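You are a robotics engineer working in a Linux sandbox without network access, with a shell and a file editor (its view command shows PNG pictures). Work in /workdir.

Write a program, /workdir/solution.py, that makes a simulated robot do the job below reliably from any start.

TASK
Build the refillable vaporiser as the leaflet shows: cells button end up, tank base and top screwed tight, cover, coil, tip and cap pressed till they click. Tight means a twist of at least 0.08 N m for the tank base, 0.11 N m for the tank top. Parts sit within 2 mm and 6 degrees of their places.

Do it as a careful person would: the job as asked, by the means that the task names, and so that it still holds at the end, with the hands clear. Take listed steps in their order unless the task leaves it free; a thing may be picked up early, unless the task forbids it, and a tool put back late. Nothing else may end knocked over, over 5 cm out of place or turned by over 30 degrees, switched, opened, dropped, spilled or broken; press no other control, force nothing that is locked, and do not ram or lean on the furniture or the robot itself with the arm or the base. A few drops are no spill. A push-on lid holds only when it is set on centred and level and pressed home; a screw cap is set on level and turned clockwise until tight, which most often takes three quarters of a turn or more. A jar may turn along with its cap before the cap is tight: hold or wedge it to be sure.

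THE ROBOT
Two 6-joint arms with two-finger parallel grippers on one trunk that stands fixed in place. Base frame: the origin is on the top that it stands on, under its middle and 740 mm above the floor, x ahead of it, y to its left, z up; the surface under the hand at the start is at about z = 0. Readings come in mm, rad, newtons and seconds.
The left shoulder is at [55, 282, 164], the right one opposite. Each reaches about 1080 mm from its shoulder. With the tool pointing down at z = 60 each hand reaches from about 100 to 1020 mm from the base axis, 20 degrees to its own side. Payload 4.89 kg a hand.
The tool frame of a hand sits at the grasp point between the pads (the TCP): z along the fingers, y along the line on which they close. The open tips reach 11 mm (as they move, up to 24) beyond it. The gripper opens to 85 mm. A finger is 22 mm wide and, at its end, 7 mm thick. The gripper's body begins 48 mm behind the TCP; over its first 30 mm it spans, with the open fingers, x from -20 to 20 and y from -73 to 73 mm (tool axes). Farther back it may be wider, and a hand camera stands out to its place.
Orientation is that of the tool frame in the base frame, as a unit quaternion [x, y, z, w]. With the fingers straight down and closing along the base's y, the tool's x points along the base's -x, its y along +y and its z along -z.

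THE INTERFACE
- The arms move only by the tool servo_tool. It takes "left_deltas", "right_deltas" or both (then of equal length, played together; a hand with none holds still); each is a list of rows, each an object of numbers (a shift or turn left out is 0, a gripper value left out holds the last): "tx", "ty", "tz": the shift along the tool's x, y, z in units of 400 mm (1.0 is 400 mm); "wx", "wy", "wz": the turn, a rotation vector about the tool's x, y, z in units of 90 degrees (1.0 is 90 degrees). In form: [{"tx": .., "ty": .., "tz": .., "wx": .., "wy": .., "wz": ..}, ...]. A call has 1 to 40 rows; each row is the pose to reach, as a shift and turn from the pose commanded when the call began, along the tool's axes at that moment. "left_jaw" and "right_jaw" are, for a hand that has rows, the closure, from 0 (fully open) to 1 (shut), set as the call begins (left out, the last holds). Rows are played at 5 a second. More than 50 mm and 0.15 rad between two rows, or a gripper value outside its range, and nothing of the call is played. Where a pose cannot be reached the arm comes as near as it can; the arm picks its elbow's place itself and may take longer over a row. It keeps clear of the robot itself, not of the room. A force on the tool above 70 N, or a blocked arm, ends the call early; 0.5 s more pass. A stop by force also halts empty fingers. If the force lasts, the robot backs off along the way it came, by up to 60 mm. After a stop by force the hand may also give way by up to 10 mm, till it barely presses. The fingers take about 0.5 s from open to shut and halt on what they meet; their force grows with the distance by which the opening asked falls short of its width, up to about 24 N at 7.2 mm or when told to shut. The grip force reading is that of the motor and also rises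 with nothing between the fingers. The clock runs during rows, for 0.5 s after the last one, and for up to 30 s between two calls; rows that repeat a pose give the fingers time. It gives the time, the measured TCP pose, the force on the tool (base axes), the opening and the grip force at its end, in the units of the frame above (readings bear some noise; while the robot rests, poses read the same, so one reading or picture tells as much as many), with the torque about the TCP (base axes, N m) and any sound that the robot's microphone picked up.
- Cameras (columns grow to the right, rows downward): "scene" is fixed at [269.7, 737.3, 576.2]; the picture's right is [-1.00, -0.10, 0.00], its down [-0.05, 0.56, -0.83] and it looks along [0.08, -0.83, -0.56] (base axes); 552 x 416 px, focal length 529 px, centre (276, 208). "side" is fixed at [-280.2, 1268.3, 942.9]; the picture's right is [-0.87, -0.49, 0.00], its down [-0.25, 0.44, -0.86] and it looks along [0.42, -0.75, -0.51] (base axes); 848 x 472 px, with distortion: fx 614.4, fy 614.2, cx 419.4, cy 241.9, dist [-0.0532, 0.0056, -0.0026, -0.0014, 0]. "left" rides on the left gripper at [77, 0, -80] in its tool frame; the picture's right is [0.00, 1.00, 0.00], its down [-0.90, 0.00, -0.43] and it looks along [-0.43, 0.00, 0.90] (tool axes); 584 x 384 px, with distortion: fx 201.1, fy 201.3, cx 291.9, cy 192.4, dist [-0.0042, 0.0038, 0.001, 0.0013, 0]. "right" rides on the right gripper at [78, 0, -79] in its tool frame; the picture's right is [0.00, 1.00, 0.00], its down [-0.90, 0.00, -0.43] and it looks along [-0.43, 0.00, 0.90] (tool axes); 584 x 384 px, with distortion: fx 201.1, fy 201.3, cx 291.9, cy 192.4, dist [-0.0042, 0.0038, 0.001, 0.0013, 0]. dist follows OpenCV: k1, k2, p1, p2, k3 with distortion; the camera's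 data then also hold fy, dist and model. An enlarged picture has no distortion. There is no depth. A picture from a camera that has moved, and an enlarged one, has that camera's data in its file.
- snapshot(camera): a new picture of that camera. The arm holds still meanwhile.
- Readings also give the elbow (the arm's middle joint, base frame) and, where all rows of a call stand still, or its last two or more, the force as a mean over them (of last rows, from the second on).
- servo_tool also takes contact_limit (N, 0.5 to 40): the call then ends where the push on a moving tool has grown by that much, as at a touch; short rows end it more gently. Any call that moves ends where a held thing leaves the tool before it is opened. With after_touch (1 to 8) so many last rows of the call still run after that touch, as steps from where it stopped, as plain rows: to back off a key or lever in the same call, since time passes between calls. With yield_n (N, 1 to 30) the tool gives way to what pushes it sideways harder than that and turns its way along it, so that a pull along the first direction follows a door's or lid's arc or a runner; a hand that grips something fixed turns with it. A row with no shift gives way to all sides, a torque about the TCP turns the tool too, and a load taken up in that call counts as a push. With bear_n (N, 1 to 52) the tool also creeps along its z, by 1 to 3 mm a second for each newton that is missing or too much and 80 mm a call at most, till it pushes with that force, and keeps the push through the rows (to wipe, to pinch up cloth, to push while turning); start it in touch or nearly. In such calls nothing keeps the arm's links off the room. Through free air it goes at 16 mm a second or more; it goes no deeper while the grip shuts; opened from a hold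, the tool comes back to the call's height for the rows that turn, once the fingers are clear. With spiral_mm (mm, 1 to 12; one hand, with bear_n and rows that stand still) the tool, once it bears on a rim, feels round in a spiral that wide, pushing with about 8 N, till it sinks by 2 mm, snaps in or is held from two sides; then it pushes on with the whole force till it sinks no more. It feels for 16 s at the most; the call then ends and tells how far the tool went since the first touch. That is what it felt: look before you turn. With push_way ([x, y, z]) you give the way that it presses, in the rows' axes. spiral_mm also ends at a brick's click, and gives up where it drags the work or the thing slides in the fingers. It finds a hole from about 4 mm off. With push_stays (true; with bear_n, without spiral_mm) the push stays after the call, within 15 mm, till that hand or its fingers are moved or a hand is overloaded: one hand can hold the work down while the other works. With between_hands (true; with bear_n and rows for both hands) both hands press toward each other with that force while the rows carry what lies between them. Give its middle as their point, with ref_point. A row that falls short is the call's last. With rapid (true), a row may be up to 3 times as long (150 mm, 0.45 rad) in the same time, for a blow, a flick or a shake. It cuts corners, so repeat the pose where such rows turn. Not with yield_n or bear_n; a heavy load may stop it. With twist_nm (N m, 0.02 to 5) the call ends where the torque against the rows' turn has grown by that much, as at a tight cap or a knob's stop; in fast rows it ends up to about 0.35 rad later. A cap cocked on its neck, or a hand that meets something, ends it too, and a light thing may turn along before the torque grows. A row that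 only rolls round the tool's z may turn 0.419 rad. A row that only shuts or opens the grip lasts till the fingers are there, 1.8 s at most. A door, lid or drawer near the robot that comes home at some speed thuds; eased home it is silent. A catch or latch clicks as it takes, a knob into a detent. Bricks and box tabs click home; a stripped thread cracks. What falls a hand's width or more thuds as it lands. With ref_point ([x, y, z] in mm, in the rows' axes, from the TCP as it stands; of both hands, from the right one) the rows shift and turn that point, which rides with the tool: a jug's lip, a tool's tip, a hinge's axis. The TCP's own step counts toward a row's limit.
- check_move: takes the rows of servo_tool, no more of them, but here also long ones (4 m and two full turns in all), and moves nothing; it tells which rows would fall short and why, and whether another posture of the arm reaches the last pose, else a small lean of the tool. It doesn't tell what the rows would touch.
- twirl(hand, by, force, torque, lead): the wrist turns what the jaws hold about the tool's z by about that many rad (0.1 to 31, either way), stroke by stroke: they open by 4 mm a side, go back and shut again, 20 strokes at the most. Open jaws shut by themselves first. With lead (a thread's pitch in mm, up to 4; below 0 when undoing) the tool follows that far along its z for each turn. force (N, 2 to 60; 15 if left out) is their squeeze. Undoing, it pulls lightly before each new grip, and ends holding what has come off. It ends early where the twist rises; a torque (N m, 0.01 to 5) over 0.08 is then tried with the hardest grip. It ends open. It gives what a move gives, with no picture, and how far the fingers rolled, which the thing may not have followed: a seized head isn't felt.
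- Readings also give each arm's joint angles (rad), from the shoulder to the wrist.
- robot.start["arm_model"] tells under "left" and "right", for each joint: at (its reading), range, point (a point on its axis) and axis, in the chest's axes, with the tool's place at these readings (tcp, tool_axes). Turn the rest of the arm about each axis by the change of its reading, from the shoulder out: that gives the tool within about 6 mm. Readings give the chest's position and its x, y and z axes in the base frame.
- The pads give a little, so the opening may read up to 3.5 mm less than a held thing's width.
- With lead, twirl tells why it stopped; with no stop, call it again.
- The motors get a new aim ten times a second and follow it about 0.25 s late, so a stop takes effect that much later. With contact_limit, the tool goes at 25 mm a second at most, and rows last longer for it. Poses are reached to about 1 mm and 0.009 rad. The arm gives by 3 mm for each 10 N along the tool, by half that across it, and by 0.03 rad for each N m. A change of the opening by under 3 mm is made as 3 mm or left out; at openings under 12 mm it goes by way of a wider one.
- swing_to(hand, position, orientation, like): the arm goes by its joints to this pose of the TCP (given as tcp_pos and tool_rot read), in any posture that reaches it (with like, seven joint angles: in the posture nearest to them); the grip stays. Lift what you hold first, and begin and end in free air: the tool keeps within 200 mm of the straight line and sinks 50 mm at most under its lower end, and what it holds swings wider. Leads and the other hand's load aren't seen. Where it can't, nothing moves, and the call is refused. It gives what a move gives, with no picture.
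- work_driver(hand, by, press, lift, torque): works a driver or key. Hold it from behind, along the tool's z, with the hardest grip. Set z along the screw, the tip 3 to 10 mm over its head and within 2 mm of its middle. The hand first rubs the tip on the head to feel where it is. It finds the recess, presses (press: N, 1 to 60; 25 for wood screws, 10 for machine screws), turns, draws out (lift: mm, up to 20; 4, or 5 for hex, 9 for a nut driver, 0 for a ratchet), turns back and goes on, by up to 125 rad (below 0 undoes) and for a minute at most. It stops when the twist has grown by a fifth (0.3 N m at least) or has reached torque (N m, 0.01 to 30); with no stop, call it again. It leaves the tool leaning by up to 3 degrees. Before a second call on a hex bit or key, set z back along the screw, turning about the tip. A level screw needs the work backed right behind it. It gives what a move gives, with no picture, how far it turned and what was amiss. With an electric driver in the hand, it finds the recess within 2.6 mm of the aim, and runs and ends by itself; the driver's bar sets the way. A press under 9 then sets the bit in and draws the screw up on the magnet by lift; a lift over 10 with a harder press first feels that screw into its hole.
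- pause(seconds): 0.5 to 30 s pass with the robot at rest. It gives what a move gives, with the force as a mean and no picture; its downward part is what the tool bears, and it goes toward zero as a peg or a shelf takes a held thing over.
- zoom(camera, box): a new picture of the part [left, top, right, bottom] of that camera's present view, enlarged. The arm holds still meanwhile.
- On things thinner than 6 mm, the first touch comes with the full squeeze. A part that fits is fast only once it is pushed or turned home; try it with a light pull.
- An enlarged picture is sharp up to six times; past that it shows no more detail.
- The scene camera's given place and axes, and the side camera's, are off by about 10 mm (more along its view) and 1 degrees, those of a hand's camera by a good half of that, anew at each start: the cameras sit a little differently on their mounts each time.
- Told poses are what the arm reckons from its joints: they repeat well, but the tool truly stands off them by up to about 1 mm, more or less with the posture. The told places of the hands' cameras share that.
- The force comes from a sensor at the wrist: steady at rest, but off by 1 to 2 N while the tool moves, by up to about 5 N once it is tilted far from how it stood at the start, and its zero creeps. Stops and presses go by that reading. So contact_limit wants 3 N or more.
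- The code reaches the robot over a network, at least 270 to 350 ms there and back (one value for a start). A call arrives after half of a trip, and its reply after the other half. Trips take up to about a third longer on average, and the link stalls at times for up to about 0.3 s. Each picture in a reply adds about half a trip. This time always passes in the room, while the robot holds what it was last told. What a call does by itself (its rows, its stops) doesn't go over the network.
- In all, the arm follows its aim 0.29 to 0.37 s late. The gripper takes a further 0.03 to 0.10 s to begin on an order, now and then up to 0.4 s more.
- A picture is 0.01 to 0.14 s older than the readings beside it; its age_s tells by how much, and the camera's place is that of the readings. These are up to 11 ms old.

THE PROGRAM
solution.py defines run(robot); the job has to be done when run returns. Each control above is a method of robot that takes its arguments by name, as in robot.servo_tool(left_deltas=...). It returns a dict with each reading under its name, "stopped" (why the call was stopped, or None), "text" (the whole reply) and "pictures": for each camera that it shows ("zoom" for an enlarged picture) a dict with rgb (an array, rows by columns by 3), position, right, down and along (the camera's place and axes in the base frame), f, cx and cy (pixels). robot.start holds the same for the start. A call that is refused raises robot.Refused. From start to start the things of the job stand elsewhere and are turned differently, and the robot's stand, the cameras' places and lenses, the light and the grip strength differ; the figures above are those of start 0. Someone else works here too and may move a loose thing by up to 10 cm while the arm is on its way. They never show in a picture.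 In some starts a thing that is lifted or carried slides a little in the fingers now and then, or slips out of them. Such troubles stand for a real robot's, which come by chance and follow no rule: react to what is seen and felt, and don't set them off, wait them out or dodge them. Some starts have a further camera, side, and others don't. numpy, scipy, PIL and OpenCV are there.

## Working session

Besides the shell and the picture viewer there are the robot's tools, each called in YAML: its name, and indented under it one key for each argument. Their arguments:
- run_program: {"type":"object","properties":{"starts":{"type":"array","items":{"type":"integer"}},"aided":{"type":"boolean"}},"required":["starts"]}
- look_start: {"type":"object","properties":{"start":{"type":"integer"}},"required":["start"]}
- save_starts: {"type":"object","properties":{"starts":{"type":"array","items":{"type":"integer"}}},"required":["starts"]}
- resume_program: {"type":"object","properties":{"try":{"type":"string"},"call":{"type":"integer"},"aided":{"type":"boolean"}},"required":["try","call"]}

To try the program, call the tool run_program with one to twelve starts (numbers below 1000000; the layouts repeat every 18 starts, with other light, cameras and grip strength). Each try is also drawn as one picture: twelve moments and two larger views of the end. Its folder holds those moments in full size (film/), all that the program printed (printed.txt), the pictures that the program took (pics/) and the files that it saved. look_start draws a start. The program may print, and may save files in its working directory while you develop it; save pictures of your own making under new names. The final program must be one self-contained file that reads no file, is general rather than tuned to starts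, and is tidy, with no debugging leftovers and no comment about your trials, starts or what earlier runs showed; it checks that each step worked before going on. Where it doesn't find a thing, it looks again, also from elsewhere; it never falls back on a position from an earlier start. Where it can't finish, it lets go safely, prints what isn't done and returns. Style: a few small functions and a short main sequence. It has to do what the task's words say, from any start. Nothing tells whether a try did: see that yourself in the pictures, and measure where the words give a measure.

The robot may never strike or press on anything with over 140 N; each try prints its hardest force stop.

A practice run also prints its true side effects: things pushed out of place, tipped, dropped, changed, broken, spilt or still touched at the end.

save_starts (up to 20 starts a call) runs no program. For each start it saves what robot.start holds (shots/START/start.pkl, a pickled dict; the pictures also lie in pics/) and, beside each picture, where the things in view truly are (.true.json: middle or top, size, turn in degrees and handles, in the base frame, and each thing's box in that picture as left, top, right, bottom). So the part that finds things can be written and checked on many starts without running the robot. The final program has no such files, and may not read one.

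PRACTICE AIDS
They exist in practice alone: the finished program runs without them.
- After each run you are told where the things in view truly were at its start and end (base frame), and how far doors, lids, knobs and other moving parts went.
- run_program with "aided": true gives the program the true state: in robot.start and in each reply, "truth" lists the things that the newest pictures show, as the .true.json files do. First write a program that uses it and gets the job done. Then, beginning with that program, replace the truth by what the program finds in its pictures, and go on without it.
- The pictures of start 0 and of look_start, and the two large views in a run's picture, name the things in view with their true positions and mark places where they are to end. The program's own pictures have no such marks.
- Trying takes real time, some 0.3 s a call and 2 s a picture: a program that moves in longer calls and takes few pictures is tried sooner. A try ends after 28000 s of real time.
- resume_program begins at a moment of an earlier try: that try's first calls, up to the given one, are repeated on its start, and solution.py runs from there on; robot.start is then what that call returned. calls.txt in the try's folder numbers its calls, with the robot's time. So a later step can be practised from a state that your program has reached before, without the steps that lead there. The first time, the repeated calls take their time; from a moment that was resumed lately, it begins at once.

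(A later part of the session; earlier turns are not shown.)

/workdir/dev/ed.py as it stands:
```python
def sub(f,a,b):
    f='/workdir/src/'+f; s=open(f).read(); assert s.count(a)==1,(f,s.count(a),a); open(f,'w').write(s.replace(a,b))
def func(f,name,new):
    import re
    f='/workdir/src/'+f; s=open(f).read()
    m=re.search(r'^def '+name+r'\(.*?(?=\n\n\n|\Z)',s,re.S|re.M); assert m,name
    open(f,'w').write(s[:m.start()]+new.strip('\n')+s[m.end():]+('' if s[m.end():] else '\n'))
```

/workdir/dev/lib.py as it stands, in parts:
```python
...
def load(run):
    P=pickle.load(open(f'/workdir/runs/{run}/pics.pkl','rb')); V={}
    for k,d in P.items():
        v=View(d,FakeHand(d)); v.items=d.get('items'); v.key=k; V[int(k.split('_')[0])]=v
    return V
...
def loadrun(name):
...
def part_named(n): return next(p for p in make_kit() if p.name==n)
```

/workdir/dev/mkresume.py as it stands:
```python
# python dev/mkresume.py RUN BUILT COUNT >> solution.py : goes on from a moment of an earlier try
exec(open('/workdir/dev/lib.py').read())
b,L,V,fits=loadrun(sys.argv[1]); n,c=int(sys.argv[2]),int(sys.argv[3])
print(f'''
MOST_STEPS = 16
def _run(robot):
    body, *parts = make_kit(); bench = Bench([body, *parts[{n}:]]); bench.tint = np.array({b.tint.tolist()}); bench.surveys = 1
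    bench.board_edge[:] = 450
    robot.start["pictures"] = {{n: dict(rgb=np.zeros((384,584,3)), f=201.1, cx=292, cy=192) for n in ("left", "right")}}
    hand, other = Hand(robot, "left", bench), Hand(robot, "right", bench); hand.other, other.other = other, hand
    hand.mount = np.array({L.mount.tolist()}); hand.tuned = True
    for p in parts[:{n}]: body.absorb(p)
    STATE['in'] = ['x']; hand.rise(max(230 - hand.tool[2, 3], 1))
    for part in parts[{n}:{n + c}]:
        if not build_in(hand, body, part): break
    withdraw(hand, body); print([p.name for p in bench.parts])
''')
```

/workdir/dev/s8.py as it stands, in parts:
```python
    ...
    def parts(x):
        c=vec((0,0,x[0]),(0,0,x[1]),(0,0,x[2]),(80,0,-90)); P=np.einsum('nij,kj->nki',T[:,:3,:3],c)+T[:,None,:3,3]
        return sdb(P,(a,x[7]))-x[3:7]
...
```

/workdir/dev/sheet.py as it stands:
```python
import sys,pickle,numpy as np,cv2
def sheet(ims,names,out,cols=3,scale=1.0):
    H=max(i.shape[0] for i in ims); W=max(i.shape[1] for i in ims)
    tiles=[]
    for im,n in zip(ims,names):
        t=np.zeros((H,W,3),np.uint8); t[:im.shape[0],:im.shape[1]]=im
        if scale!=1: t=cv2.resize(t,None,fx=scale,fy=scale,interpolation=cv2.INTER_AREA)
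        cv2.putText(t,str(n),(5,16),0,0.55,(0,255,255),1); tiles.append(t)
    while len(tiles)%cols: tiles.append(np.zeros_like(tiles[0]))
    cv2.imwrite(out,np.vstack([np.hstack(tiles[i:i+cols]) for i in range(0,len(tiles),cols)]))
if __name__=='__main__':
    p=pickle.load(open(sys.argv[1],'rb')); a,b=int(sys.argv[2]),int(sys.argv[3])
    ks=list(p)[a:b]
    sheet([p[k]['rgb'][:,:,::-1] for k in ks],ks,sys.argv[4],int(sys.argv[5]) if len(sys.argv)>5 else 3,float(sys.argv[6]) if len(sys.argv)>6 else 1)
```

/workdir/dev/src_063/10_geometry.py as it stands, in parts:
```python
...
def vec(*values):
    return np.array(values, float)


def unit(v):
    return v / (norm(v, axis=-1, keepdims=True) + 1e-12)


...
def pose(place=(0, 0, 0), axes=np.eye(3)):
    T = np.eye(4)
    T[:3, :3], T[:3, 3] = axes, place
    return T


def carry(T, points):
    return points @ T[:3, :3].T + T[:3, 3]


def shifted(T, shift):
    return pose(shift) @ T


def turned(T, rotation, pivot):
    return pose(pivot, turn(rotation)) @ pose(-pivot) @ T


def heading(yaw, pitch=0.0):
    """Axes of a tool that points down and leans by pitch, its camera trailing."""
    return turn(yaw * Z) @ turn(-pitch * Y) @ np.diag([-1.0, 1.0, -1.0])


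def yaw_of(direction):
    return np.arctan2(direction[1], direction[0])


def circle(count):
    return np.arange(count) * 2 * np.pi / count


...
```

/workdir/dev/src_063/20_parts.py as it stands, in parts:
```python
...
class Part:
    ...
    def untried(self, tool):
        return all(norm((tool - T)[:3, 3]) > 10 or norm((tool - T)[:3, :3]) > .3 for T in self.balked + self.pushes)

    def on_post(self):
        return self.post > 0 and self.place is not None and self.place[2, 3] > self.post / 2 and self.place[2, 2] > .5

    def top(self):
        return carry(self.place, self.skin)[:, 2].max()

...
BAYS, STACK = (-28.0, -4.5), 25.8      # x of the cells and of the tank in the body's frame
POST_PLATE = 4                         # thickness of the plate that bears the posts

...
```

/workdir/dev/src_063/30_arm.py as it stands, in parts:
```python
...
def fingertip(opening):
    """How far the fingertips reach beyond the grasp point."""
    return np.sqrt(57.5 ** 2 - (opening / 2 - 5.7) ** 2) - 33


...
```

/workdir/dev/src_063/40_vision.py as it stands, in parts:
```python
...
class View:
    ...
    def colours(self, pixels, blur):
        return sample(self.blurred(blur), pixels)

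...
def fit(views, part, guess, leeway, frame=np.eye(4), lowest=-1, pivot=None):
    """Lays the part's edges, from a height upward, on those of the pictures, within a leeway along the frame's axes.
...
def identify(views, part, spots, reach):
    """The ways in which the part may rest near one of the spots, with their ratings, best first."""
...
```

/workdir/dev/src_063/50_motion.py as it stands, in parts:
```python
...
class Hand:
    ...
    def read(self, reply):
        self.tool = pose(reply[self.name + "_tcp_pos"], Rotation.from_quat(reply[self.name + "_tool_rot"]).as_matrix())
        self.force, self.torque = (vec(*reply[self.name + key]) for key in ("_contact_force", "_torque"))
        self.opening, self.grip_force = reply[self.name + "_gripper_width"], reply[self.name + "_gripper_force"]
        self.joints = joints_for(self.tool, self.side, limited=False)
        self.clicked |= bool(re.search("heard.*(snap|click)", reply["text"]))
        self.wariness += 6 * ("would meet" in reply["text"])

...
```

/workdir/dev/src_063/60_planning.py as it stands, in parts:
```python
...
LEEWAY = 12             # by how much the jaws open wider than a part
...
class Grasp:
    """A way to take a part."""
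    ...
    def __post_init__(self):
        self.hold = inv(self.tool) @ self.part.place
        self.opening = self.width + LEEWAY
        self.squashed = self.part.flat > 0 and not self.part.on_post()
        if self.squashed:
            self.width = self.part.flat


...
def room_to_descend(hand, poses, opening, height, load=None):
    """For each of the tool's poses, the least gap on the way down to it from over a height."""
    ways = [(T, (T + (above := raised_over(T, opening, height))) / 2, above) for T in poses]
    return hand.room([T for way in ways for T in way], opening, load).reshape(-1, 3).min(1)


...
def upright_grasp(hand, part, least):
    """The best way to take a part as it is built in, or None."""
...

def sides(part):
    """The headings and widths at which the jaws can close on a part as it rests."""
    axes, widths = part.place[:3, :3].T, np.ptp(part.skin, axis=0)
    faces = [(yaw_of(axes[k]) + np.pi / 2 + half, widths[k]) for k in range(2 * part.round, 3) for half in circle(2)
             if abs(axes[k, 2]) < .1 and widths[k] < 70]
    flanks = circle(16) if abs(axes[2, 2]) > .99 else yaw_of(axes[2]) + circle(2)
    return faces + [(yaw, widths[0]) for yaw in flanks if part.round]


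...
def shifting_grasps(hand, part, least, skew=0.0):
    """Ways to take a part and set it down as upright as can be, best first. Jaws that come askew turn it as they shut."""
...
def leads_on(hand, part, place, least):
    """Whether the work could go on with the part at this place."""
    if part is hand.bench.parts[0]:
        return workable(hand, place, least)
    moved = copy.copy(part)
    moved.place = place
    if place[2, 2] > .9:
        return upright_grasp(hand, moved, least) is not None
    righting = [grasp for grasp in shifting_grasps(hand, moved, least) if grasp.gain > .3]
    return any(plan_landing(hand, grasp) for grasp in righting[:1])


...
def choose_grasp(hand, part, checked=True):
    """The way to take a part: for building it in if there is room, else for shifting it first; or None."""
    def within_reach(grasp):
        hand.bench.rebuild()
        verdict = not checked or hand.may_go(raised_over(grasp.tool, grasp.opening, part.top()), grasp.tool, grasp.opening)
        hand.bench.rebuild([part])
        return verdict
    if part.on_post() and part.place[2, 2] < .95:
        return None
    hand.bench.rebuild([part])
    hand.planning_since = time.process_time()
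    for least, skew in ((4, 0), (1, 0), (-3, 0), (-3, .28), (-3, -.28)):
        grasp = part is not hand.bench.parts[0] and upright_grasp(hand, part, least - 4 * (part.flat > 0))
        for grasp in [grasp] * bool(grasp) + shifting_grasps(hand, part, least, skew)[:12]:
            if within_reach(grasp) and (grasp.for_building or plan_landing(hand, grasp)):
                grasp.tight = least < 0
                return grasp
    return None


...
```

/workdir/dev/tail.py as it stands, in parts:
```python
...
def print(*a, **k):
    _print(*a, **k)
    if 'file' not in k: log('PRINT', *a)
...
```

```bash
cd /workdir; sed -n '/^def identify/,/^def calibrate/p' src/40_vision.py; sed -n '/^def fit/,/^def [a-z]*(/p' src/40_vision.py | head -60
```

```text
def identify(views, part, spots, reach):
    """The ways in which the part may rest near one of the spots, with their ratings, best first."""
    guesses = []
    for spot in spots:
        chosen = views_of(views, vec(*spot[:2], part.height / 2), part.size / 2)
        for T in part.rests(spot) if chosen else ():
            poses = around(T, part.middle, reach, int(np.clip(reach * 12 / part.size, 7, 17)) | 1)
            ratings = np.mean([Sight(view, part, T).rate_colours(poses) for view in chosen], 0)
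            guesses.append((ratings.max() * len(chosen) / (len(chosen) + .7), poses[ratings.argmax()], chosen))
    guesses.sort(key=lambda guess: -guess[0])
    found, tried, axis = [], [], 2 if part.round else 0
    for first, T, chosen in guesses:
        alike = any(norm((T - S)[:2, 3]) < part.size / 2 and abs(T - S)[2].max() < .01 and T[:3, axis] @ S[:3, axis] > .9
                    for S in tried)
        if first > guesses[0][0] / 2.5 and not alike and len(tried) < 40:
            tried.append(T)
            upright = abs(T[2, 2]) > .99 and part.round
            T, rating = search(chosen, part, T, 3 + part.size / 12, 0 if upright else min(.3, 10 / part.size))
            doubts = sum(norm(T[:2, 3] - spot[:2]) < 20 for spot in part.mistaken) + 0.4 * (T[2, 2] < .99)
            found.append((T, rating * 0.6 ** doubts * len(chosen) / (len(chosen) + .7)))
    return sorted(found, key=lambda pair: -pair[1]) or [(None, 0.0)]


def calibrate(hand, views, part, spot):
def fit(views, part, guess, leeway, frame=np.eye(4), lowest=-1, pivot=None):
    """Lays the part's edges, from a height upward, on those of the pictures, within a leeway along the frame's axes.
    Returns its pose, and the share of its edges that the pictures bear out."""
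    def placed(x):
        return frame @ nudged(inv(frame) @ guess, x * leeway, part.middle if pivot is None else pivot)

    def misfit(x):
        rows, T = [x], placed(x)
        for view, points, edges, normals, clear in matches:
            miss = ((view.project(carry(T, points)) - edges) * normals).sum(1)
            rows.append(clear * miss / np.sqrt((1 + abs(miss)) * len(miss) / 150))
        return np.concatenate(rows)
    x = np.zeros(6)
    for reach in (6, 4, 2.5, 2):
        matches, borne = [], [[0]]
        for view in views:
            traced = view.trace(part.pieces, inv(view.camera) @ placed(x))
            points, pixels, normals = (rows[traced[0][:, 2] > lowest] for rows in traced)
            if len(points) > 10:
                offsets, clear = view.nearest_edges(pixels, normals, reach)
                matches.append((view, points, pixels + normals * offsets[:, None], normals, clear))
                borne.append(clear * (abs(offsets) < 1.3))
        x = least_squares(misfit, x, max_nfev=8).x
    return placed(x), np.concatenate(borne).mean()


def views_of(views, point, radius):
    """The views that show a ball round the point most nearly."""
    rim = point + radius * np.vstack([np.eye(3), -np.eye(3)])
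    whole = [view for view in views if view.shows_freely(view.project(rim)).sum() >= 5]
    return sorted(whole, key=lambda view: norm(view.camera[:3, 3] - point))[:4]


def identify(views, part, spots, reach):
```

```bash
cd /workdir; ls runs/063_start146 | grep "^k15[67]"; python - <<'E'
import sys,glob,cv2
sys.path.insert(0,'/workdir/dev')
from sheet import sheet
fs=[glob.glob(f'/workdir/runs/{d}/k{k:03d}_*')[0] for d,k in (('063_start146',156),('063_start146',157),('063_start151',154),('063_start151',155),('063_start147',158),('063_start147',159))]
sheet([cv2.imread(f) for f in fs],[f[14:] for f in fs],'/tmp/s.png',2,1.2)
E
```

```text
k156_inspect_seal_ring_478.jpg
k157_inspect_seal_ring_480.jpg
```

View /tmp/s.png

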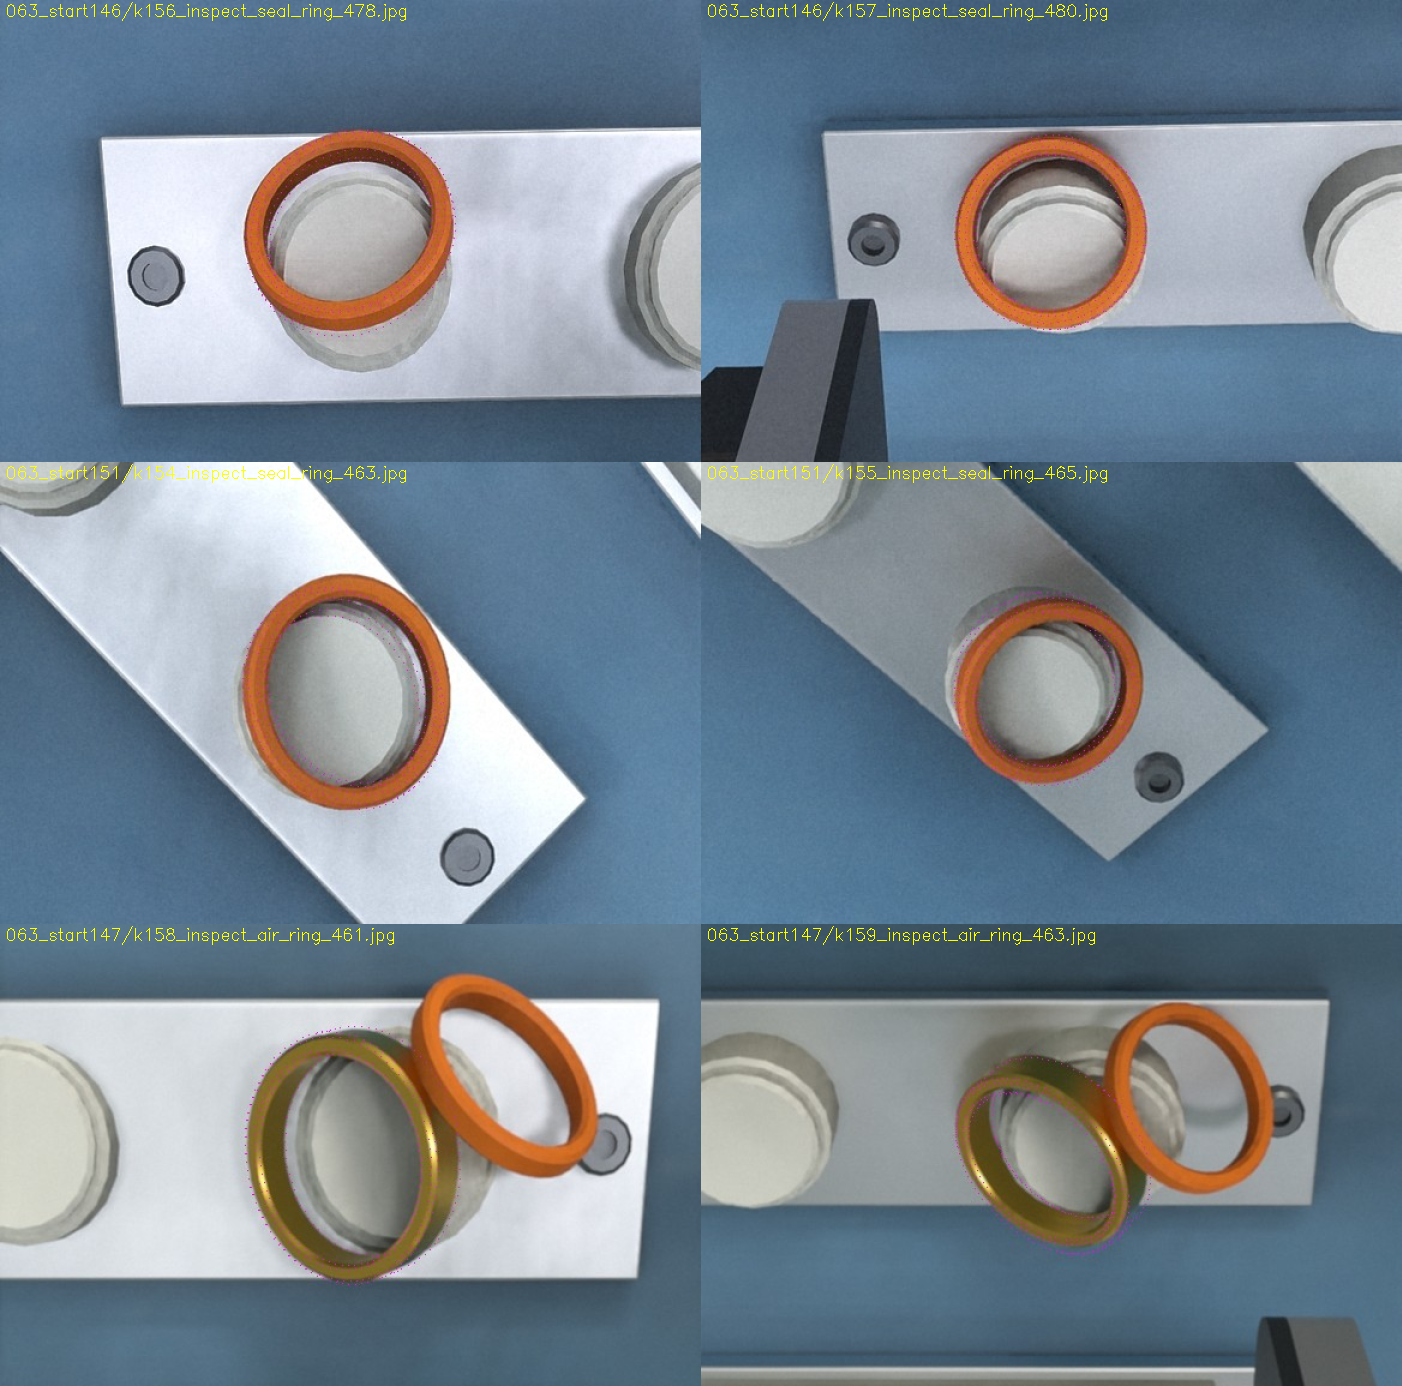

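```bash
cd /workdir; timeout 550 python dev/rings.py 063_start146 063_start151 063_start147 060_start131 2>&1 | cut -c1-170
```

```text
063 146 478 seal true 37 14.0 | b0.55 r0.27 35>32 d[ 0.7 0.6 -0.9] | b0.47 r0.22 35>34 d[ 1.1 1. -0.9]
063 147 125 air  true 2 17.0 | b0.64 r0.34 0>2 d[-0.5 -1.3 -1.5] | b0.43 r0.17 35>34 d[-0.6 -1.3 -1.6]
063 147 461 air  true 34 15.0 | b0.66 r0.25 35>35 d[-0.7 -1.4 -1.5] | b0.31 r0.14 35>33 d[-0.7 -1.8 0.3]
063 147 514 air  true 31 15.0 | b0.71 r0.23 35>31 d[-0.3 -0.9 -2.9] | b0.35 r0.20 0>2 d[ 0.  -0.7 -10.4]
063 147 567 air  true 29 14.0 | b0.70 r0.23 35>29 d[-0.3 -0.5 -1.5] | b0.34 r0.16 35>33 d[-1.4 -0.6 0.7]
063 147 765 air  true 27 14.0 | b0.64 r0.24 35>28 d[-0.8 -1.4 -1.7] | b0.35 r0.21 0>5 d[-1.2 -1.3 -8.5]
063 147 859 seal true 149 13.0 | b0.39 r0.19 35>36 d[-0.4 -0.1 -1.2] | b0.30 r0.14 35>36 d[-1.1 -0.6 -0.4]
063 147 906 seal true 150 9.0 | b0.39 r0.20 0>1 d[-1.4 -0.9 -5.7] | b0.36 r0.17 35>34 d[-0.8 -0.2 3. ]
063 151 93 seal true 0 16.0 | b0.59 r0.41 0>2 d[-0.3 -0. -0.5] | b0.44 r0.18 35>32 d[ 0.2 -0.2 -3.5]
```

```bash
cd /workdir; python - <<'E'
import sys; sys.path.insert(0,'dev')
from ed import *
sub('src/20_parts.py','''    def top(self):''','''    def leans(self, T):
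        """Whether it is a ring that, at this pose, leans on something."""
        return self.post > 0 and .5 < T[2, 2] < .975

    def top(self):''')
func('src/70_looking.py','measure','''def fit_leaning(views, part, guess):
    """Like fit, for a ring that leans at whatever height and slope."""
    hinge, middle, leeway = unit(np.cross(guess[:3, 2], Z)), carry(guess, part.middle), vec(3, 3, 4, .2, .2, 0)
    guesses = [shifted(turned(guess, flatter * hinge, middle), z * Z) for flatter in (0, .25) for z in (-4, 0, 3)]
    T, borne = max((fit(views, part, fit(views, part, T, leeway)[0], leeway) for T in guesses), key=lambda pair: pair[1])
    return shifted(T, Z), borne * part.leans(T)


def fit_resting(views, part, guess):
    """Like fit, for a part whose height and slope are known."""
    T, borne = fit(views, part, guess, vec(3, 3, 1.5, 0, 0, .1 * (not part.round or guess[2, 2] ** 2 < .99)))
    return shifted(T, (guess - T)[2, 3] * Z), borne


def measure(views, part, point):
    """The pose of a part that close views show near a point, or None. Its edges count far more than its colours."""
    found = [(0, None)]
    for T, rating in identify(views, part, [point], 13)[:8]:
        if rating > .05:
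            T, borne = (fit_leaning if part.leans(T) else fit_resting)(views, part, T)
            if borne ** 2 * rating > .015:
                found.append((borne ** 20 * rating, T))
    return max(found, key=lambda pair: pair[0])[1]
''')
E
cat > dev/rings2.py <<'E'
exec(open('/workdir/dev/lib.py').read())
for d in sorted(sum((glob.glob(f'/workdir/runs/{a}*') for a in sys.argv[1:]),[])):
    name=d.split('/')[-1]; M=[m for m in pickle.load(open(d+'/meta.pkl','rb')) if m.get('identify')=='measure' and 'ring' in m['part']]
    b=None; last=None; seen={}
    for m in M:
        if not m['truth']: continue
        t=m['truth'][-1][1]; key=(m['part'],tuple(t['centre']))
        seen[key]=seen.get(key,0)+1
        if seen[key]>2 or (m['truth'][-1][0]<m['views'][0]-300 and t['tilt']<5): continue
        if b is None: b,L,V,fits=loadrun(name)
        part=part_named(m['part']); part.upset=True; t0=time.process_time(); F=measure([V[n] for n in m['views']],part,m['spots'][0])
        tl=lambda T: np.degrees(np.arccos(np.clip(T[2,2],-1,1)))
        print(name[:3],name[9:],m['views'][0],m['part'][:4],'true',t['tilt'],t['centre'][2],'|', 'None' if F is None else f"{tl(F):.0f} d{(carry(F,part.middle)-t['centre']).round(1)}",f'{time.process_time()-t0:.0f}s',flush=True)
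E
(timeout 570 python dev/rings2.py 063_start14 > /tmp/r1.txt 2>&1 &) ; timeout 570 python dev/rings2.py 063_start15 063_start160 060_start13 > /tmp/r2.txt 2>&1; sleep 5; cat /tmp/r1.txt /tmp/r2.txt
```

```text
063 146 80 seal true 0 16.0 | 0 d[-0.3  0.2 -0.2] 1s
063 146 392 air  true 0 17.0 | 0 d[ 0.1 -0.2  0.5] 1s
063 146 478 seal true 37 14.0 | 35 d[ 0.6  0.6 -0.8] 1s
063 147 65 seal true 0 16.0 | 0 d[-0.2 -0.9 -0.2] 1s
063 147 125 air  true 2 17.0 | 0 d[-0.6 -1.2  0.5] 1s
063 147 461 air  true 34 15.0 | 35 d[-0.7 -1.4  0.4] 2s
063 147 514 air  true 31 15.0 | 35 d[-0.9 -0.6  0.4] 2s
063 147 567 air  true 29 14.0 | 35 d[-0.9  0.   1.4] 2s
063 147 620 air  true 29 14.0 | None 2s
063 147 765 air  true 27 14.0 | 35 d[-1.  -1.5  1.4] 2s
063 147 859 seal true 149 13.0 | 35 d[-0.4 -0.2  0.2] 1s
063 147 906 seal true 150 9.0 | 0 d[-1.4 -0.8 -7.2] 1s
063 147 949 seal true 150 9.0 | 35 d[-0.4 -1.   4.2] 1s
063 149 139 seal true 0 16.0 | 0 d[-0.  -0.6 -0.2] 1s
063 149 192 air  true 0 17.0 | 0 d[ 0.1 -0.3  0.5] 1s
063 149 530 air  true 0 3.0 | 0 d[-0.1 -0.3  0.5] 1s
063 149 623 seal true 0 2.0 | 0 d[-0.4 -0.4 -0.2] 1s
060 134 230 air  true 0 17.0 | 0 d[0.9 0.2 0.5] 1s
060 134 387 seal true 0 16.0 | 0 d[ 0.6  0.3 -0.2] 1s
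060 137 373 air  true 0 17.0 | 0 d[0.1 0.2 0.5] 1s
060 137 431 air  true 90 15.0 | None 2s
060 137 477 air  true 90 15.0 | None 1s
060 139 360 air  true 0 17.0 | 0 d[-0.7 -0.1  0.5] 2s
060 139 526 seal true 0 16.0 | 0 d[-0.5 -0.2 -0.2] 1s
063 151 93 seal true 0 16.0 | 0 d[-0.3 -0.  -0.2] 1s
063 151 365 air  true 0 17.0 | 0 d[-0.3 -0.2  0.5] 1s
063 151 463 seal true 19 16.0 | 35 d[-1.   0.2 -2.8] 1s
063 151 516 seal true 19 16.0 | 35 d[-1.   0.8 -2.8] 1s
063 153 94 air  true 0 17.0 | 0 d[-0.8  0.3  0.5] 1s
063 153 141 seal true 0 16.0 | 0 d[-0.7  0.5 -0.2] 1s
063 153 416 air  true 0 3.0 | 0 d[-0.8  0.   0.5] 1s
063 153 500 seal true 36 10.0 | 35 d[-0.5  0.1  3.2] 1s
063 153 553 seal true 0 2.0 | 0 d[-0.7  0.8 -0.2] 1s
063 154 78 air  true 0 17.0 | 0 d[-0.5 -0.1  0.5] 1s
063 154 139 seal true 0 16.0 | 0 d[-0.9  0.1 -0.2] 1s
063 154 474 air  true 0 3.0 | 0 d[-0.6  0.3  0.5] 1s
063 154 575 seal true 137 11.0 | 0 d[69.1 97.8 -9.2] 1s
063 156 122 seal true 0 16.0 | 0 d[-0.  -0.3 -0.2] 1s
063 156 138 air  true 0 17.0 | 0 d[ 0.3 -0.4  0.5] 1s
063 156 519 air  true 35 15.0 | 35 d[ 0.2 -0.3  0.4] 2s
063 156 565 air  true 35 15.0 | 35 d[-0.3 -0.3  0.4] 2s
063 156 618 air  true 9 6.0 | 0 d[-1.  -0.2 -2.5] 1s
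063 156 721 seal true 0 2.0 | 0 d[ 0.3 -0.1 -0.2] 1s
063 156 741 seal true 0 2.0 | 0 d[ 0.7 -0.6 -0.2] 1s
063 160 65 seal true 1 16.0 | 0 d[-0.3 -0.6 -0.2] 1s
063 160 424 air  true 0 17.0 | 0 d[-0.1 -0.1  0.5] 1s
063 160 579 seal true 4 17.0 | 0 d[ 0.   0.4 -1.2] 1sTraceback (most recent call last):
  File "<stdin>", line 3, in <module>
  File "/workdir/dev/ed.py", line 2, in sub
    f='/workdir/src/'+f; s=open(f).read(); assert s.count(a)==1,(f,s.count(a),a); open(f,'w').write(s.replace(a,b))
                           ~~~~^^^
FileNotFoundError: [Errno 2] No such file or directory: '/workdir/src/src/20_parts.py'
```

```bash
cd /workdir; cat dev/ed.py; python - <<'E'
import sys; sys.path.insert(0,'dev')
from ed import *
sub('20_parts.py','''    def top(self):''','''    def leans(self, T):
        """Whether it is a ring that, at this pose, leans on something."""
        return self.post > 0 and .5 < T[2, 2] < .975

    def top(self):''')
func('70_looking.py','measure','''def fit_leaning(views, part, guess):
    """Like fit, for a ring that leans at whatever height and slope."""
    hinge, middle, leeway = unit(np.cross(guess[:3, 2], Z)), carry(guess, part.middle), vec(3, 3, 4, .2, .2, 0)
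    guesses = [shifted(turned(guess, flatter * hinge, middle), z * Z) for flatter in (0, .25) for z in (-4, 0, 3)]
    T, borne = max((fit(views, part, fit(views, part, T, leeway)[0], leeway) for T in guesses), key=lambda pair: pair[1])
    return shifted(T, Z), borne * part.leans(T)


def fit_resting(views, part, guess):
    """Like fit, for a part whose height and slope are known."""
    T, borne = fit(views, part, guess, vec(3, 3, 1.5, 0, 0, .1 * (not part.round or guess[2, 2] ** 2 < .99)))
    return shifted(T, (guess - T)[2, 3] * Z), borne


def measure(views, part, point):
    """The pose of a part that close views show near a point, or None. Its edges count far more than its colours."""
    found = [(0, None)]
    for T, rating in identify(views, part, [point], 13)[:8]:
        if rating > .05:
            T, borne = (fit_leaning if part.leans(T) else fit_resting)(views, part, T)
            if borne ** 2 * rating > .015:
                found.append((borne ** 20 * rating, T))
    return max(found, key=lambda pair: pair[0])[1]
''')
E
(timeout 570 python dev/rings2.py 063_start14 > /tmp/r1.txt 2>&1 &) ; timeout 570 python dev/rings2.py 063_start15 063_start160 060_start13 > /tmp/r2.txt 2>&1; sleep 5; cat /tmp/r1.txt /tmp/r2.txt | grep -v "true 0 [0-9.]* | 0 d"
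```

```text
def sub(f,a,b):
    f='/workdir/src/'+f; s=open(f).read(); assert s.count(a)==1,(f,s.count(a),a); open(f,'w').write(s.replace(a,b))
def func(f,name,new):
    import re
    f='/workdir/src/'+f; s=open(f).read()
    m=re.search(r'^def '+name+r'\(.*?(?=\n\n\n|\Z)',s,re.S|re.M); assert m,name
    open(f,'w').write(s[:m.start()]+new.strip('\n')+s[m.end():]+('' if s[m.end():] else '\n'))
063 146 478 seal true 37 14.0 | 32 d[0.7 0.6 0.1] 5s
063 147 125 air  true 2 17.0 | 18 d[-0.1 -1.3  2.9] 7s
063 147 461 air  true 34 15.0 | 35 d[-0.7 -1.4 -0.5] 7s
063 147 514 air  true 31 15.0 | 31 d[-0.3 -0.9 -1.9] 7s
063 147 567 air  true 29 14.0 | 29 d[-0.3 -0.5 -0.5] 7s
063 147 620 air  true 29 14.0 | None 4s
063 147 765 air  true 27 14.0 | 28 d[-0.8 -1.4 -0.7] 5s
063 147 859 seal true 149 13.0 | 36 d[-0.4 -0.1 -0.2] 6s
063 147 906 seal true 150 9.0 | 32 d[-0.7 -0.4 -1.1] 6s
063 147 949 seal true 150 9.0 | 32 d[-0.3 -1.1  0.3] 5s
060 137 431 air  true 90 15.0 | None 6s
060 137 477 air  true 90 15.0 | None 4s
063 151 463 seal true 19 16.0 | 21 d[-0.4  0.2  0.2] 4s
063 151 516 seal true 19 16.0 | 23 d[-0.7  0.6 -4.5] 5s
063 153 500 seal true 36 10.0 | 36 d[-0.4  0.2  0.4] 6s
063 154 575 seal true 137 11.0 | 0 d[69.1 97.8 -9.2] 5s
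063 156 519 air  true 35 15.0 | 35 d[ 0.2 -0.3 -0. ] 5s
063 156 565 air  true 35 15.0 | 35 d[-0.3 -0.3  1. ] 6s
063 156 618 air  true 9 6.0 | 0 d[-1.  -0.2 -2.5] 5s
063 160 65 seal true 1 16.0 | 0 d[-0.3 -0.6 -0.2] 5s
063 160 579 seal true 4 17.0 | 0 d[ 0.   0.4 -1.2] 5s
```

```bash
cd /workdir; python - <<'E'
import sys; sys.path.insert(0,'dev')
from ed import *
func('70_looking.py','fit_leaning','')
func('70_looking.py','fit_resting','''def fit_resting(views, part, guess):
    """Like fit, for a part whose height and slope are known."""
    T, borne = fit(views, part, guess, vec(3, 3, 1.5, 0, 0, .1 * (not part.round or guess[2, 2] ** 2 < .99)))
    return shifted(T, (guess - T)[2, 3] * Z), borne


def fit_ring(views, part, guess):
    """Like fit, for a ring that may lean on something at any height and slope."""
    hinge, middle, leeway = unit(np.cross(guess[:3, 2], Z)), carry(guess, part.middle), vec(3, 3, 4, .2, .2, 0)
    guesses = [shifted(turned(guess, flatter * hinge, middle), z * Z) for flatter in {0, .25 * part.leans(guess)} for z in (-4, 0, 3)]
    T, borne = max((fit(views, part, fit(views, part, T, leeway)[0], leeway) for T in guesses), key=lambda pair: pair[1])
    if part.leans(T):
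        return shifted(T, Z), borne
    return fit_resting(views, part, guess)[0], 0 if part.leans(guess) else borne
''')
sub('70_looking.py','(fit_leaning if part.leans(T) else fit_resting)','(fit_ring if part.post and part.upset and T[2, 2] > .5 else fit_resting)')
s=open('src/70_looking.py').read().replace('\n\n\n\n\n\n','\n\n\n'); open('src/70_looking.py','w').write(s)
E
(timeout 570 python dev/rings2.py 063_start14 > /tmp/r1.txt 2>&1 &) ; timeout 570 python dev/rings2.py 063_start15 063_start160 060_start13 > /tmp/r2.txt 2>&1; sleep 5; cat /tmp/r1.txt /tmp/r2.txt | grep -v "true 0 [0-9.]* | 0 d\[[- ]*0.[0-9]* *[- ]*0.[0-9]* *[- ]*0"
```

```text
063 146 478 seal true 37 14.0 | 32 d[0.7 0.6 0.1] 5s
063 147 125 air  true 2 17.0 | 0 d[-0.6 -1.2  0.5] 8s
063 147 461 air  true 34 15.0 | 35 d[-0.7 -1.4 -0.5] 8s
063 147 514 air  true 31 15.0 | 31 d[-0.3 -0.9 -1.9] 8s
063 147 567 air  true 29 14.0 | 29 d[-0.3 -0.5 -0.5] 8s
063 147 620 air  true 29 14.0 | None 6s
063 147 765 air  true 27 14.0 | 28 d[-0.8 -1.4 -0.7] 7s
063 147 859 seal true 149 13.0 | 36 d[-0.4 -0.1 -0.2] 7s
063 147 906 seal true 150 9.0 | 32 d[-0.7 -0.4 -1.1] 7s
063 147 949 seal true 150 9.0 | 32 d[-0.3 -1.1  0.3] 6s
060 137 431 air  true 90 15.0 | None 6s
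060 137 477 air  true 90 15.0 | None 4s
063 151 463 seal true 19 16.0 | 21 d[-0.4  0.2  0.2] 6s
063 151 516 seal true 19 16.0 | 0 d[-0.6  0.7 -0.2] 6s
063 153 500 seal true 36 10.0 | 36 d[-0.4  0.2  0.4] 7s
063 154 575 seal true 137 11.0 | 0 d[69.1 97.8 -9.2] 6s
063 156 519 air  true 35 15.0 | 35 d[ 0.2 -0.3 -0. ] 7s
063 156 565 air  true 35 15.0 | 35 d[-0.3 -0.3  1. ] 7s
063 156 618 air  true 9 6.0 | 0 d[-1.  -0.2 -2.5] 7s
063 160 65 seal true 1 16.0 | 0 d[-0.3 -0.6 -0.2] 6s
063 160 579 seal true 4 17.0 | 0 d[ 0.   0.4 -1.2] 6s
```

```bash
cd /workdir; python - <<'E'
import sys; sys.path.insert(0,'dev')
from ed import *
sub('60_planning.py','self.squashed = self.part.flat > 0 and not self.part.on_post()','self.squashed = self.part.flat > 0 and (self.part.leans(self.part.place) or not self.part.on_post())')
sub('60_planning.py','''def sides(part):''','''def pinches(hand, part, least):
    """Ways to take a leaning ring across its slope: over the post, unless most of it lies lower. Best first."""
    (x, y, z), downhill = carry(part.place, part.middle), unit(part.place[:3, 2] * (1, 1, 0))
    tips = part.post + .8 + STUB * (part.flat > 0) if z > part.post - 2 else max(z - 2, POST_PLATE + 1)
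    poses = [pose(vec(x, y, tips + fingertip(part.flat or part.width)) - 2 * downhill, heading(yaw))
             for yaw in yaw_of(downhill) + circle(2)]
    gaps = room_to_descend(hand, poses, part.width + LEEWAY, part.top())
    return [Grasp(part, poses[k], part.width) for k in np.argsort(-gaps) if gaps[k] >= least and part.untried(poses[k])]


def sides(part):''')
sub('60_planning.py','''    moved.place = place
    if place[2, 2] > .9:''','''    moved.place = pose(place[:3, 3] * (1, 1, 0)) if part.leans(place) else place
    if moved.place[2, 2] > .9:''')
sub('60_planning.py','''    if part.on_post() and part.place[2, 2] < .95:
        return None
''','')
sub('60_planning.py','''        grasp = part is not hand.bench.parts[0] and upright_grasp(hand, part, least - 4 * (part.flat > 0))
        for grasp in [grasp] * bool(grasp) + shifting_grasps(hand, part, least, skew)[:12]:
''','''        if part.leans(part.place):
            grasps = pinches(hand, part, least)
        else:
            grasp = part is not hand.bench.parts[0] and upright_grasp(hand, part, least - 4 * (part.flat > 0))
            grasps = [grasp] * bool(grasp) + shifting_grasps(hand, part, least, skew)[:12]
        for grasp in grasps:
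''')
sub('20_parts.py','''POST_PLATE = 4                         # thickness of the plate that bears the posts''','''POST_PLATE, STUB = 4, 2                # heights of the plate under the posts, and of the stubs that centre their rings''')
E
grep -n "^PRINT PART\|^  measure.*ring" runs/063_start146/log.txt | cut -c1-60; sed -n '/^PRINT PART seal/,+3p' runs/063_start146/log.txt | cut -c1-100; sed -n 470,482p runs/063_start146/calls.txt | cut -c1-100; cat dev/build.sh
```

```text
68:  measure k[6, 7] seal ring 0:0.54 0:0.39 [ 333.7 -130.8 
244:PRINT PART first cell 193
317:PRINT PART second cell 260
365:PRINT PART cover 288
415:PRINT PART tank base 317
539:PRINT PART air ring 384
555:  measure k[124, 125] air ring 0:0.78 35:0.43 35:0.48 0:
600:PRINT PART coil 424
685:PRINT PART seal ring 474
696:  measure k[156, 157] seal ring 35:0.49 35:0.48 0:0.38 3
989:PRINT PART tube 1188
1020:PRINT PART tank top 1206
1081:PRINT PART drip tip 1242
1210:PRINT PART dust cap 1345
PRINT PART seal ring 474
SIGHT_SEAT body seal ring cpu 220
   #475 t948 l6 jaw=45 p 332 56.1 235.9 F -1.2 0.1 -1.2 Tz -0.01 w 44.9 0.0 
  search sight_seat body 0.64 off [ 0.  -0.6  0. ] n 476
470 937.6 s servo_tool
471 940.2 s servo_tool
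472 941.7 s servo_tool
473 943.1 s servo_tool
474 944.8 s servo_tool
475 947.6 s servo_tool
476 948.0 s zoom
477 952.2 s servo_tool
478 952.5 s zoom
479 955.7 s servo_tool
480 956.1 s zoom
481 958.6 s check_move
482 965.3 s servo_tool
#!/bin/bash
# dev/build.sh [final]
cd /workdir
if [ "$1" = final ]; then cat src/*.py > solution.py; else
(cat src/*.py; echo; echo "DEV_WRAPPED = [n for n in 'find_parts tune_camera inspect sight_seat still_there seen_off drift sight_hold take push put_down lay slip_in tamp screw tighten fasten recover make_room'.split() if n in globals()]"; cat dev/tail.py) > solution.py; fi
python -c "import ast;ast.parse(open('solution.py').read())" && wc -l solution.py
```

```bash
cd /workdir; dev/build.sh; python dev/mkresume.py 063_start146 6 1 >> solution.py; cat dev/tail.py | tail -40 | cut -c1-200
```

```text
1956 solution.py
    t = min((t for m, t in seen if m == n), key=lambda t: norm(vec(*t['centre']) - c))
    return f"(vs truth@{n} {(c - t['centre']).round(1)} tilt {t.get('tilt')} yaw {t.get('yaw')})"
def wrap(name, after=None):
    f = globals()[name]
    @functools.wraps(f)
    def g(*a, **k):
        STATE['in'] = STATE.get('in', []) + [name]; t0 = time.process_time()
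        if after is None: log(name.upper(), *[x.name for x in a if isinstance(x, Part)], f'cpu {t0:.0f}')
        try: r = f(*a, **k)
        finally: STATE['in'] = STATE['in'][:-1]
        if after: after(r, *a, **k)
        return r
    globals()[name] = g
def _identify(r, views, part, spots, reach):
    if STATE['in'][-1] in ('measure', 'find_parts'): log(f'  identify {part.name} {r[0][1]:.2f}', brief(r[0][0]), versus(part, r[0][0])); META.append(dict(identify=STATE['in'][-1], part=part.name, bui
def _fit(r, views, part, guess, leeway, *a, **k):
    where = STATE['in'][-1]
    if where == 'measure': STATE.setdefault('fits', []).append(r)
    elif where != 'calibrate':
        ks = [keep(where + '_' + part.name, v, [(part.pieces, r[0])]) for v in views]
        d = r[0] @ pose(part.middle) - guess @ pose(part.middle)
        if where == 'sight_hold': d = inv(views[0].tool) @ d
        log(f'  fit k{ks} {where} {part.name} borne {r[1]:.2f} moved {d[:3, 3].round(2)} {np.degrees(norm(rotation_vector(r[0][:3, :3] @ guess[:3, :3].T))):.1f}deg ->', brief(r[0]), versus(part, r[0])
        META.append(dict(fit=where, part=part.name, built=len(part.pieces), views=[v.n for v in views], guess=guess, result=r[0], borne=r[1], mount=views[0].hand.mount))
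def _measure(T, views, part, point):
    fits = STATE.pop('fits', []); ks = [keep('inspect_' + part.name, v, [(part.pieces, T)] * (T is not None)) for v in views]
    log(f'  measure k{ks} {part.name}', ' '.join(f'{np.degrees(np.arccos(np.clip(S[2, 2], -1, 1))):.0f}:{b:.2f}' for S, b in fits), brief(T), versus(part, T))
wrap('measure', _measure); wrap('identify', _identify); wrap('fit', _fit)
wrap('search', lambda r, views, part, *a, **k: STATE['in'][-1] != 'identify' and log(f"  search {STATE['in'][-1]} {part.name} {r[1]:.2f} off {(r[0] - a[0])[:3, 3].round(1)} n {views[0].n}"))
wrap('calibrate', lambda r, hand, *a: log('  calibrate', brief(r[0]), r[1], 'mount', hand.mount[:3, 3]))
wrap('check_hold', lambda r, hand: log(f'  slide {r:.1f}'))
wrap('choose_push', lambda r, *a: log('  push plan', r and (r[0][:3, 3].round(1), r[0][:3, 2].round(2), r[0][:3, 0].round(2), r[1].round(1))))
wrap('choose_grasp', lambda g, *a, **k: log('  grasp None') if g is None else log(f'  grasp building={g.for_building} pitch {np.degrees(np.arcsin(-g.tool[2, 0])):.0f}>{g.pitch / DEG:.0f} w {g.width:.1
for name in DEV_WRAPPED: wrap(name)
_run = run
def run(robot):
    STATE['robot'] = robot = Logged(robot)
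    try: _run(robot)
    except Exception: log(traceback.format_exc()); raise
    finally: pickle.dump(META, open('meta.pkl', 'wb')); log('END cpu', time.process_time())
```

resume_program:
  try: "063_start146"
  call: 475
  aided: true

```text
start 146: the program ran to its end; ended at 1530 s after 291 calls; force stops 0; side effects: none; picture: runs/064_start146/film.png
truly, at the start (base frame, mm): vaporiser body middle [256.0, 112.0, 38.0], turned -58.0 degrees; battery cell middle [272.0, 200.0, 33.0], turned 115.0 degrees; battery cell middle [408.0, 95.0, 33.0], turned -95.0 degrees; air ring middle [334.0, -79.0, 17.0], turned -90.0 degrees; seal ring middle [334.0, -131.0, 16.0], turned -90.0 degrees; tank tube middle [470.0, 67.0, 13.0], turned -39.0 degrees; cell cover middle [447.0, -12.0, 8.0], turned 94.0 degrees; tank base middle [352.0, -220.0, 15.0], turned -71.0 degrees; heating coil middle [300.0, 27.0, 6.0], turned -60.0 degrees; tank top middle [574.0, -209.0, 12.0], turned -86.0 degrees; drip tip middle [364.0, 141.0, 8.0], turned -123.0 degrees; dust cap middle [274.0, -237.0, 7.0], turned 28.0 degrees; leaflet middle [614.0, 41.0, 133.0], turned -89.0 degrees; dosing plunger middle [384.0, 406.0, 63.0], turned -90.0 degrees; dosing plunger middle [384.0, 450.0, 63.0], turned -90.0 degrees; dosing plunger middle [384.0, 494.0, 63.0], turned -90.0 degrees
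truly, at the end (base frame, mm): vaporiser body middle [261.0, 113.0, 38.0], turned -66.0 degrees; battery cell middle [260.0, 117.0, 39.0], turned 134.0 degrees; battery cell middle [249.0, 139.0, 39.0], turned -108.0 degrees; air ring middle [271.0, 90.0, 89.0], turned -81.0 degrees; seal ring middle [310.0, -127.0, 9.0], turned -110.0 degrees; tank tube middle [367.0, 52.0, 13.0], turned -32.0 degrees; cell cover middle [255.0, 128.0, 68.0], turned 114.0 degrees; tank base middle [271.0, 90.0, 87.0], turned -58.0 degrees; tank top middle [478.0, -95.0, 13.0], turned 133.0 degrees; drip tip middle [409.0, 251.0, 11.0], turned -1.0 degrees; dust cap middle [273.0, -238.0, 7.0], turned 22.0 degrees; leaflet middle [615.0, 41.0, 133.0], turned -89.0 degrees
Setback: the fingers missed the seal ring
Setback: the seal ring is not where it was seen
Setback: the seal ring has slipped out
Setback: there is no way to take the seal ring
['body', 'seal ring', 'tube', 'tank top', 'drip tip', 'dust cap']
```

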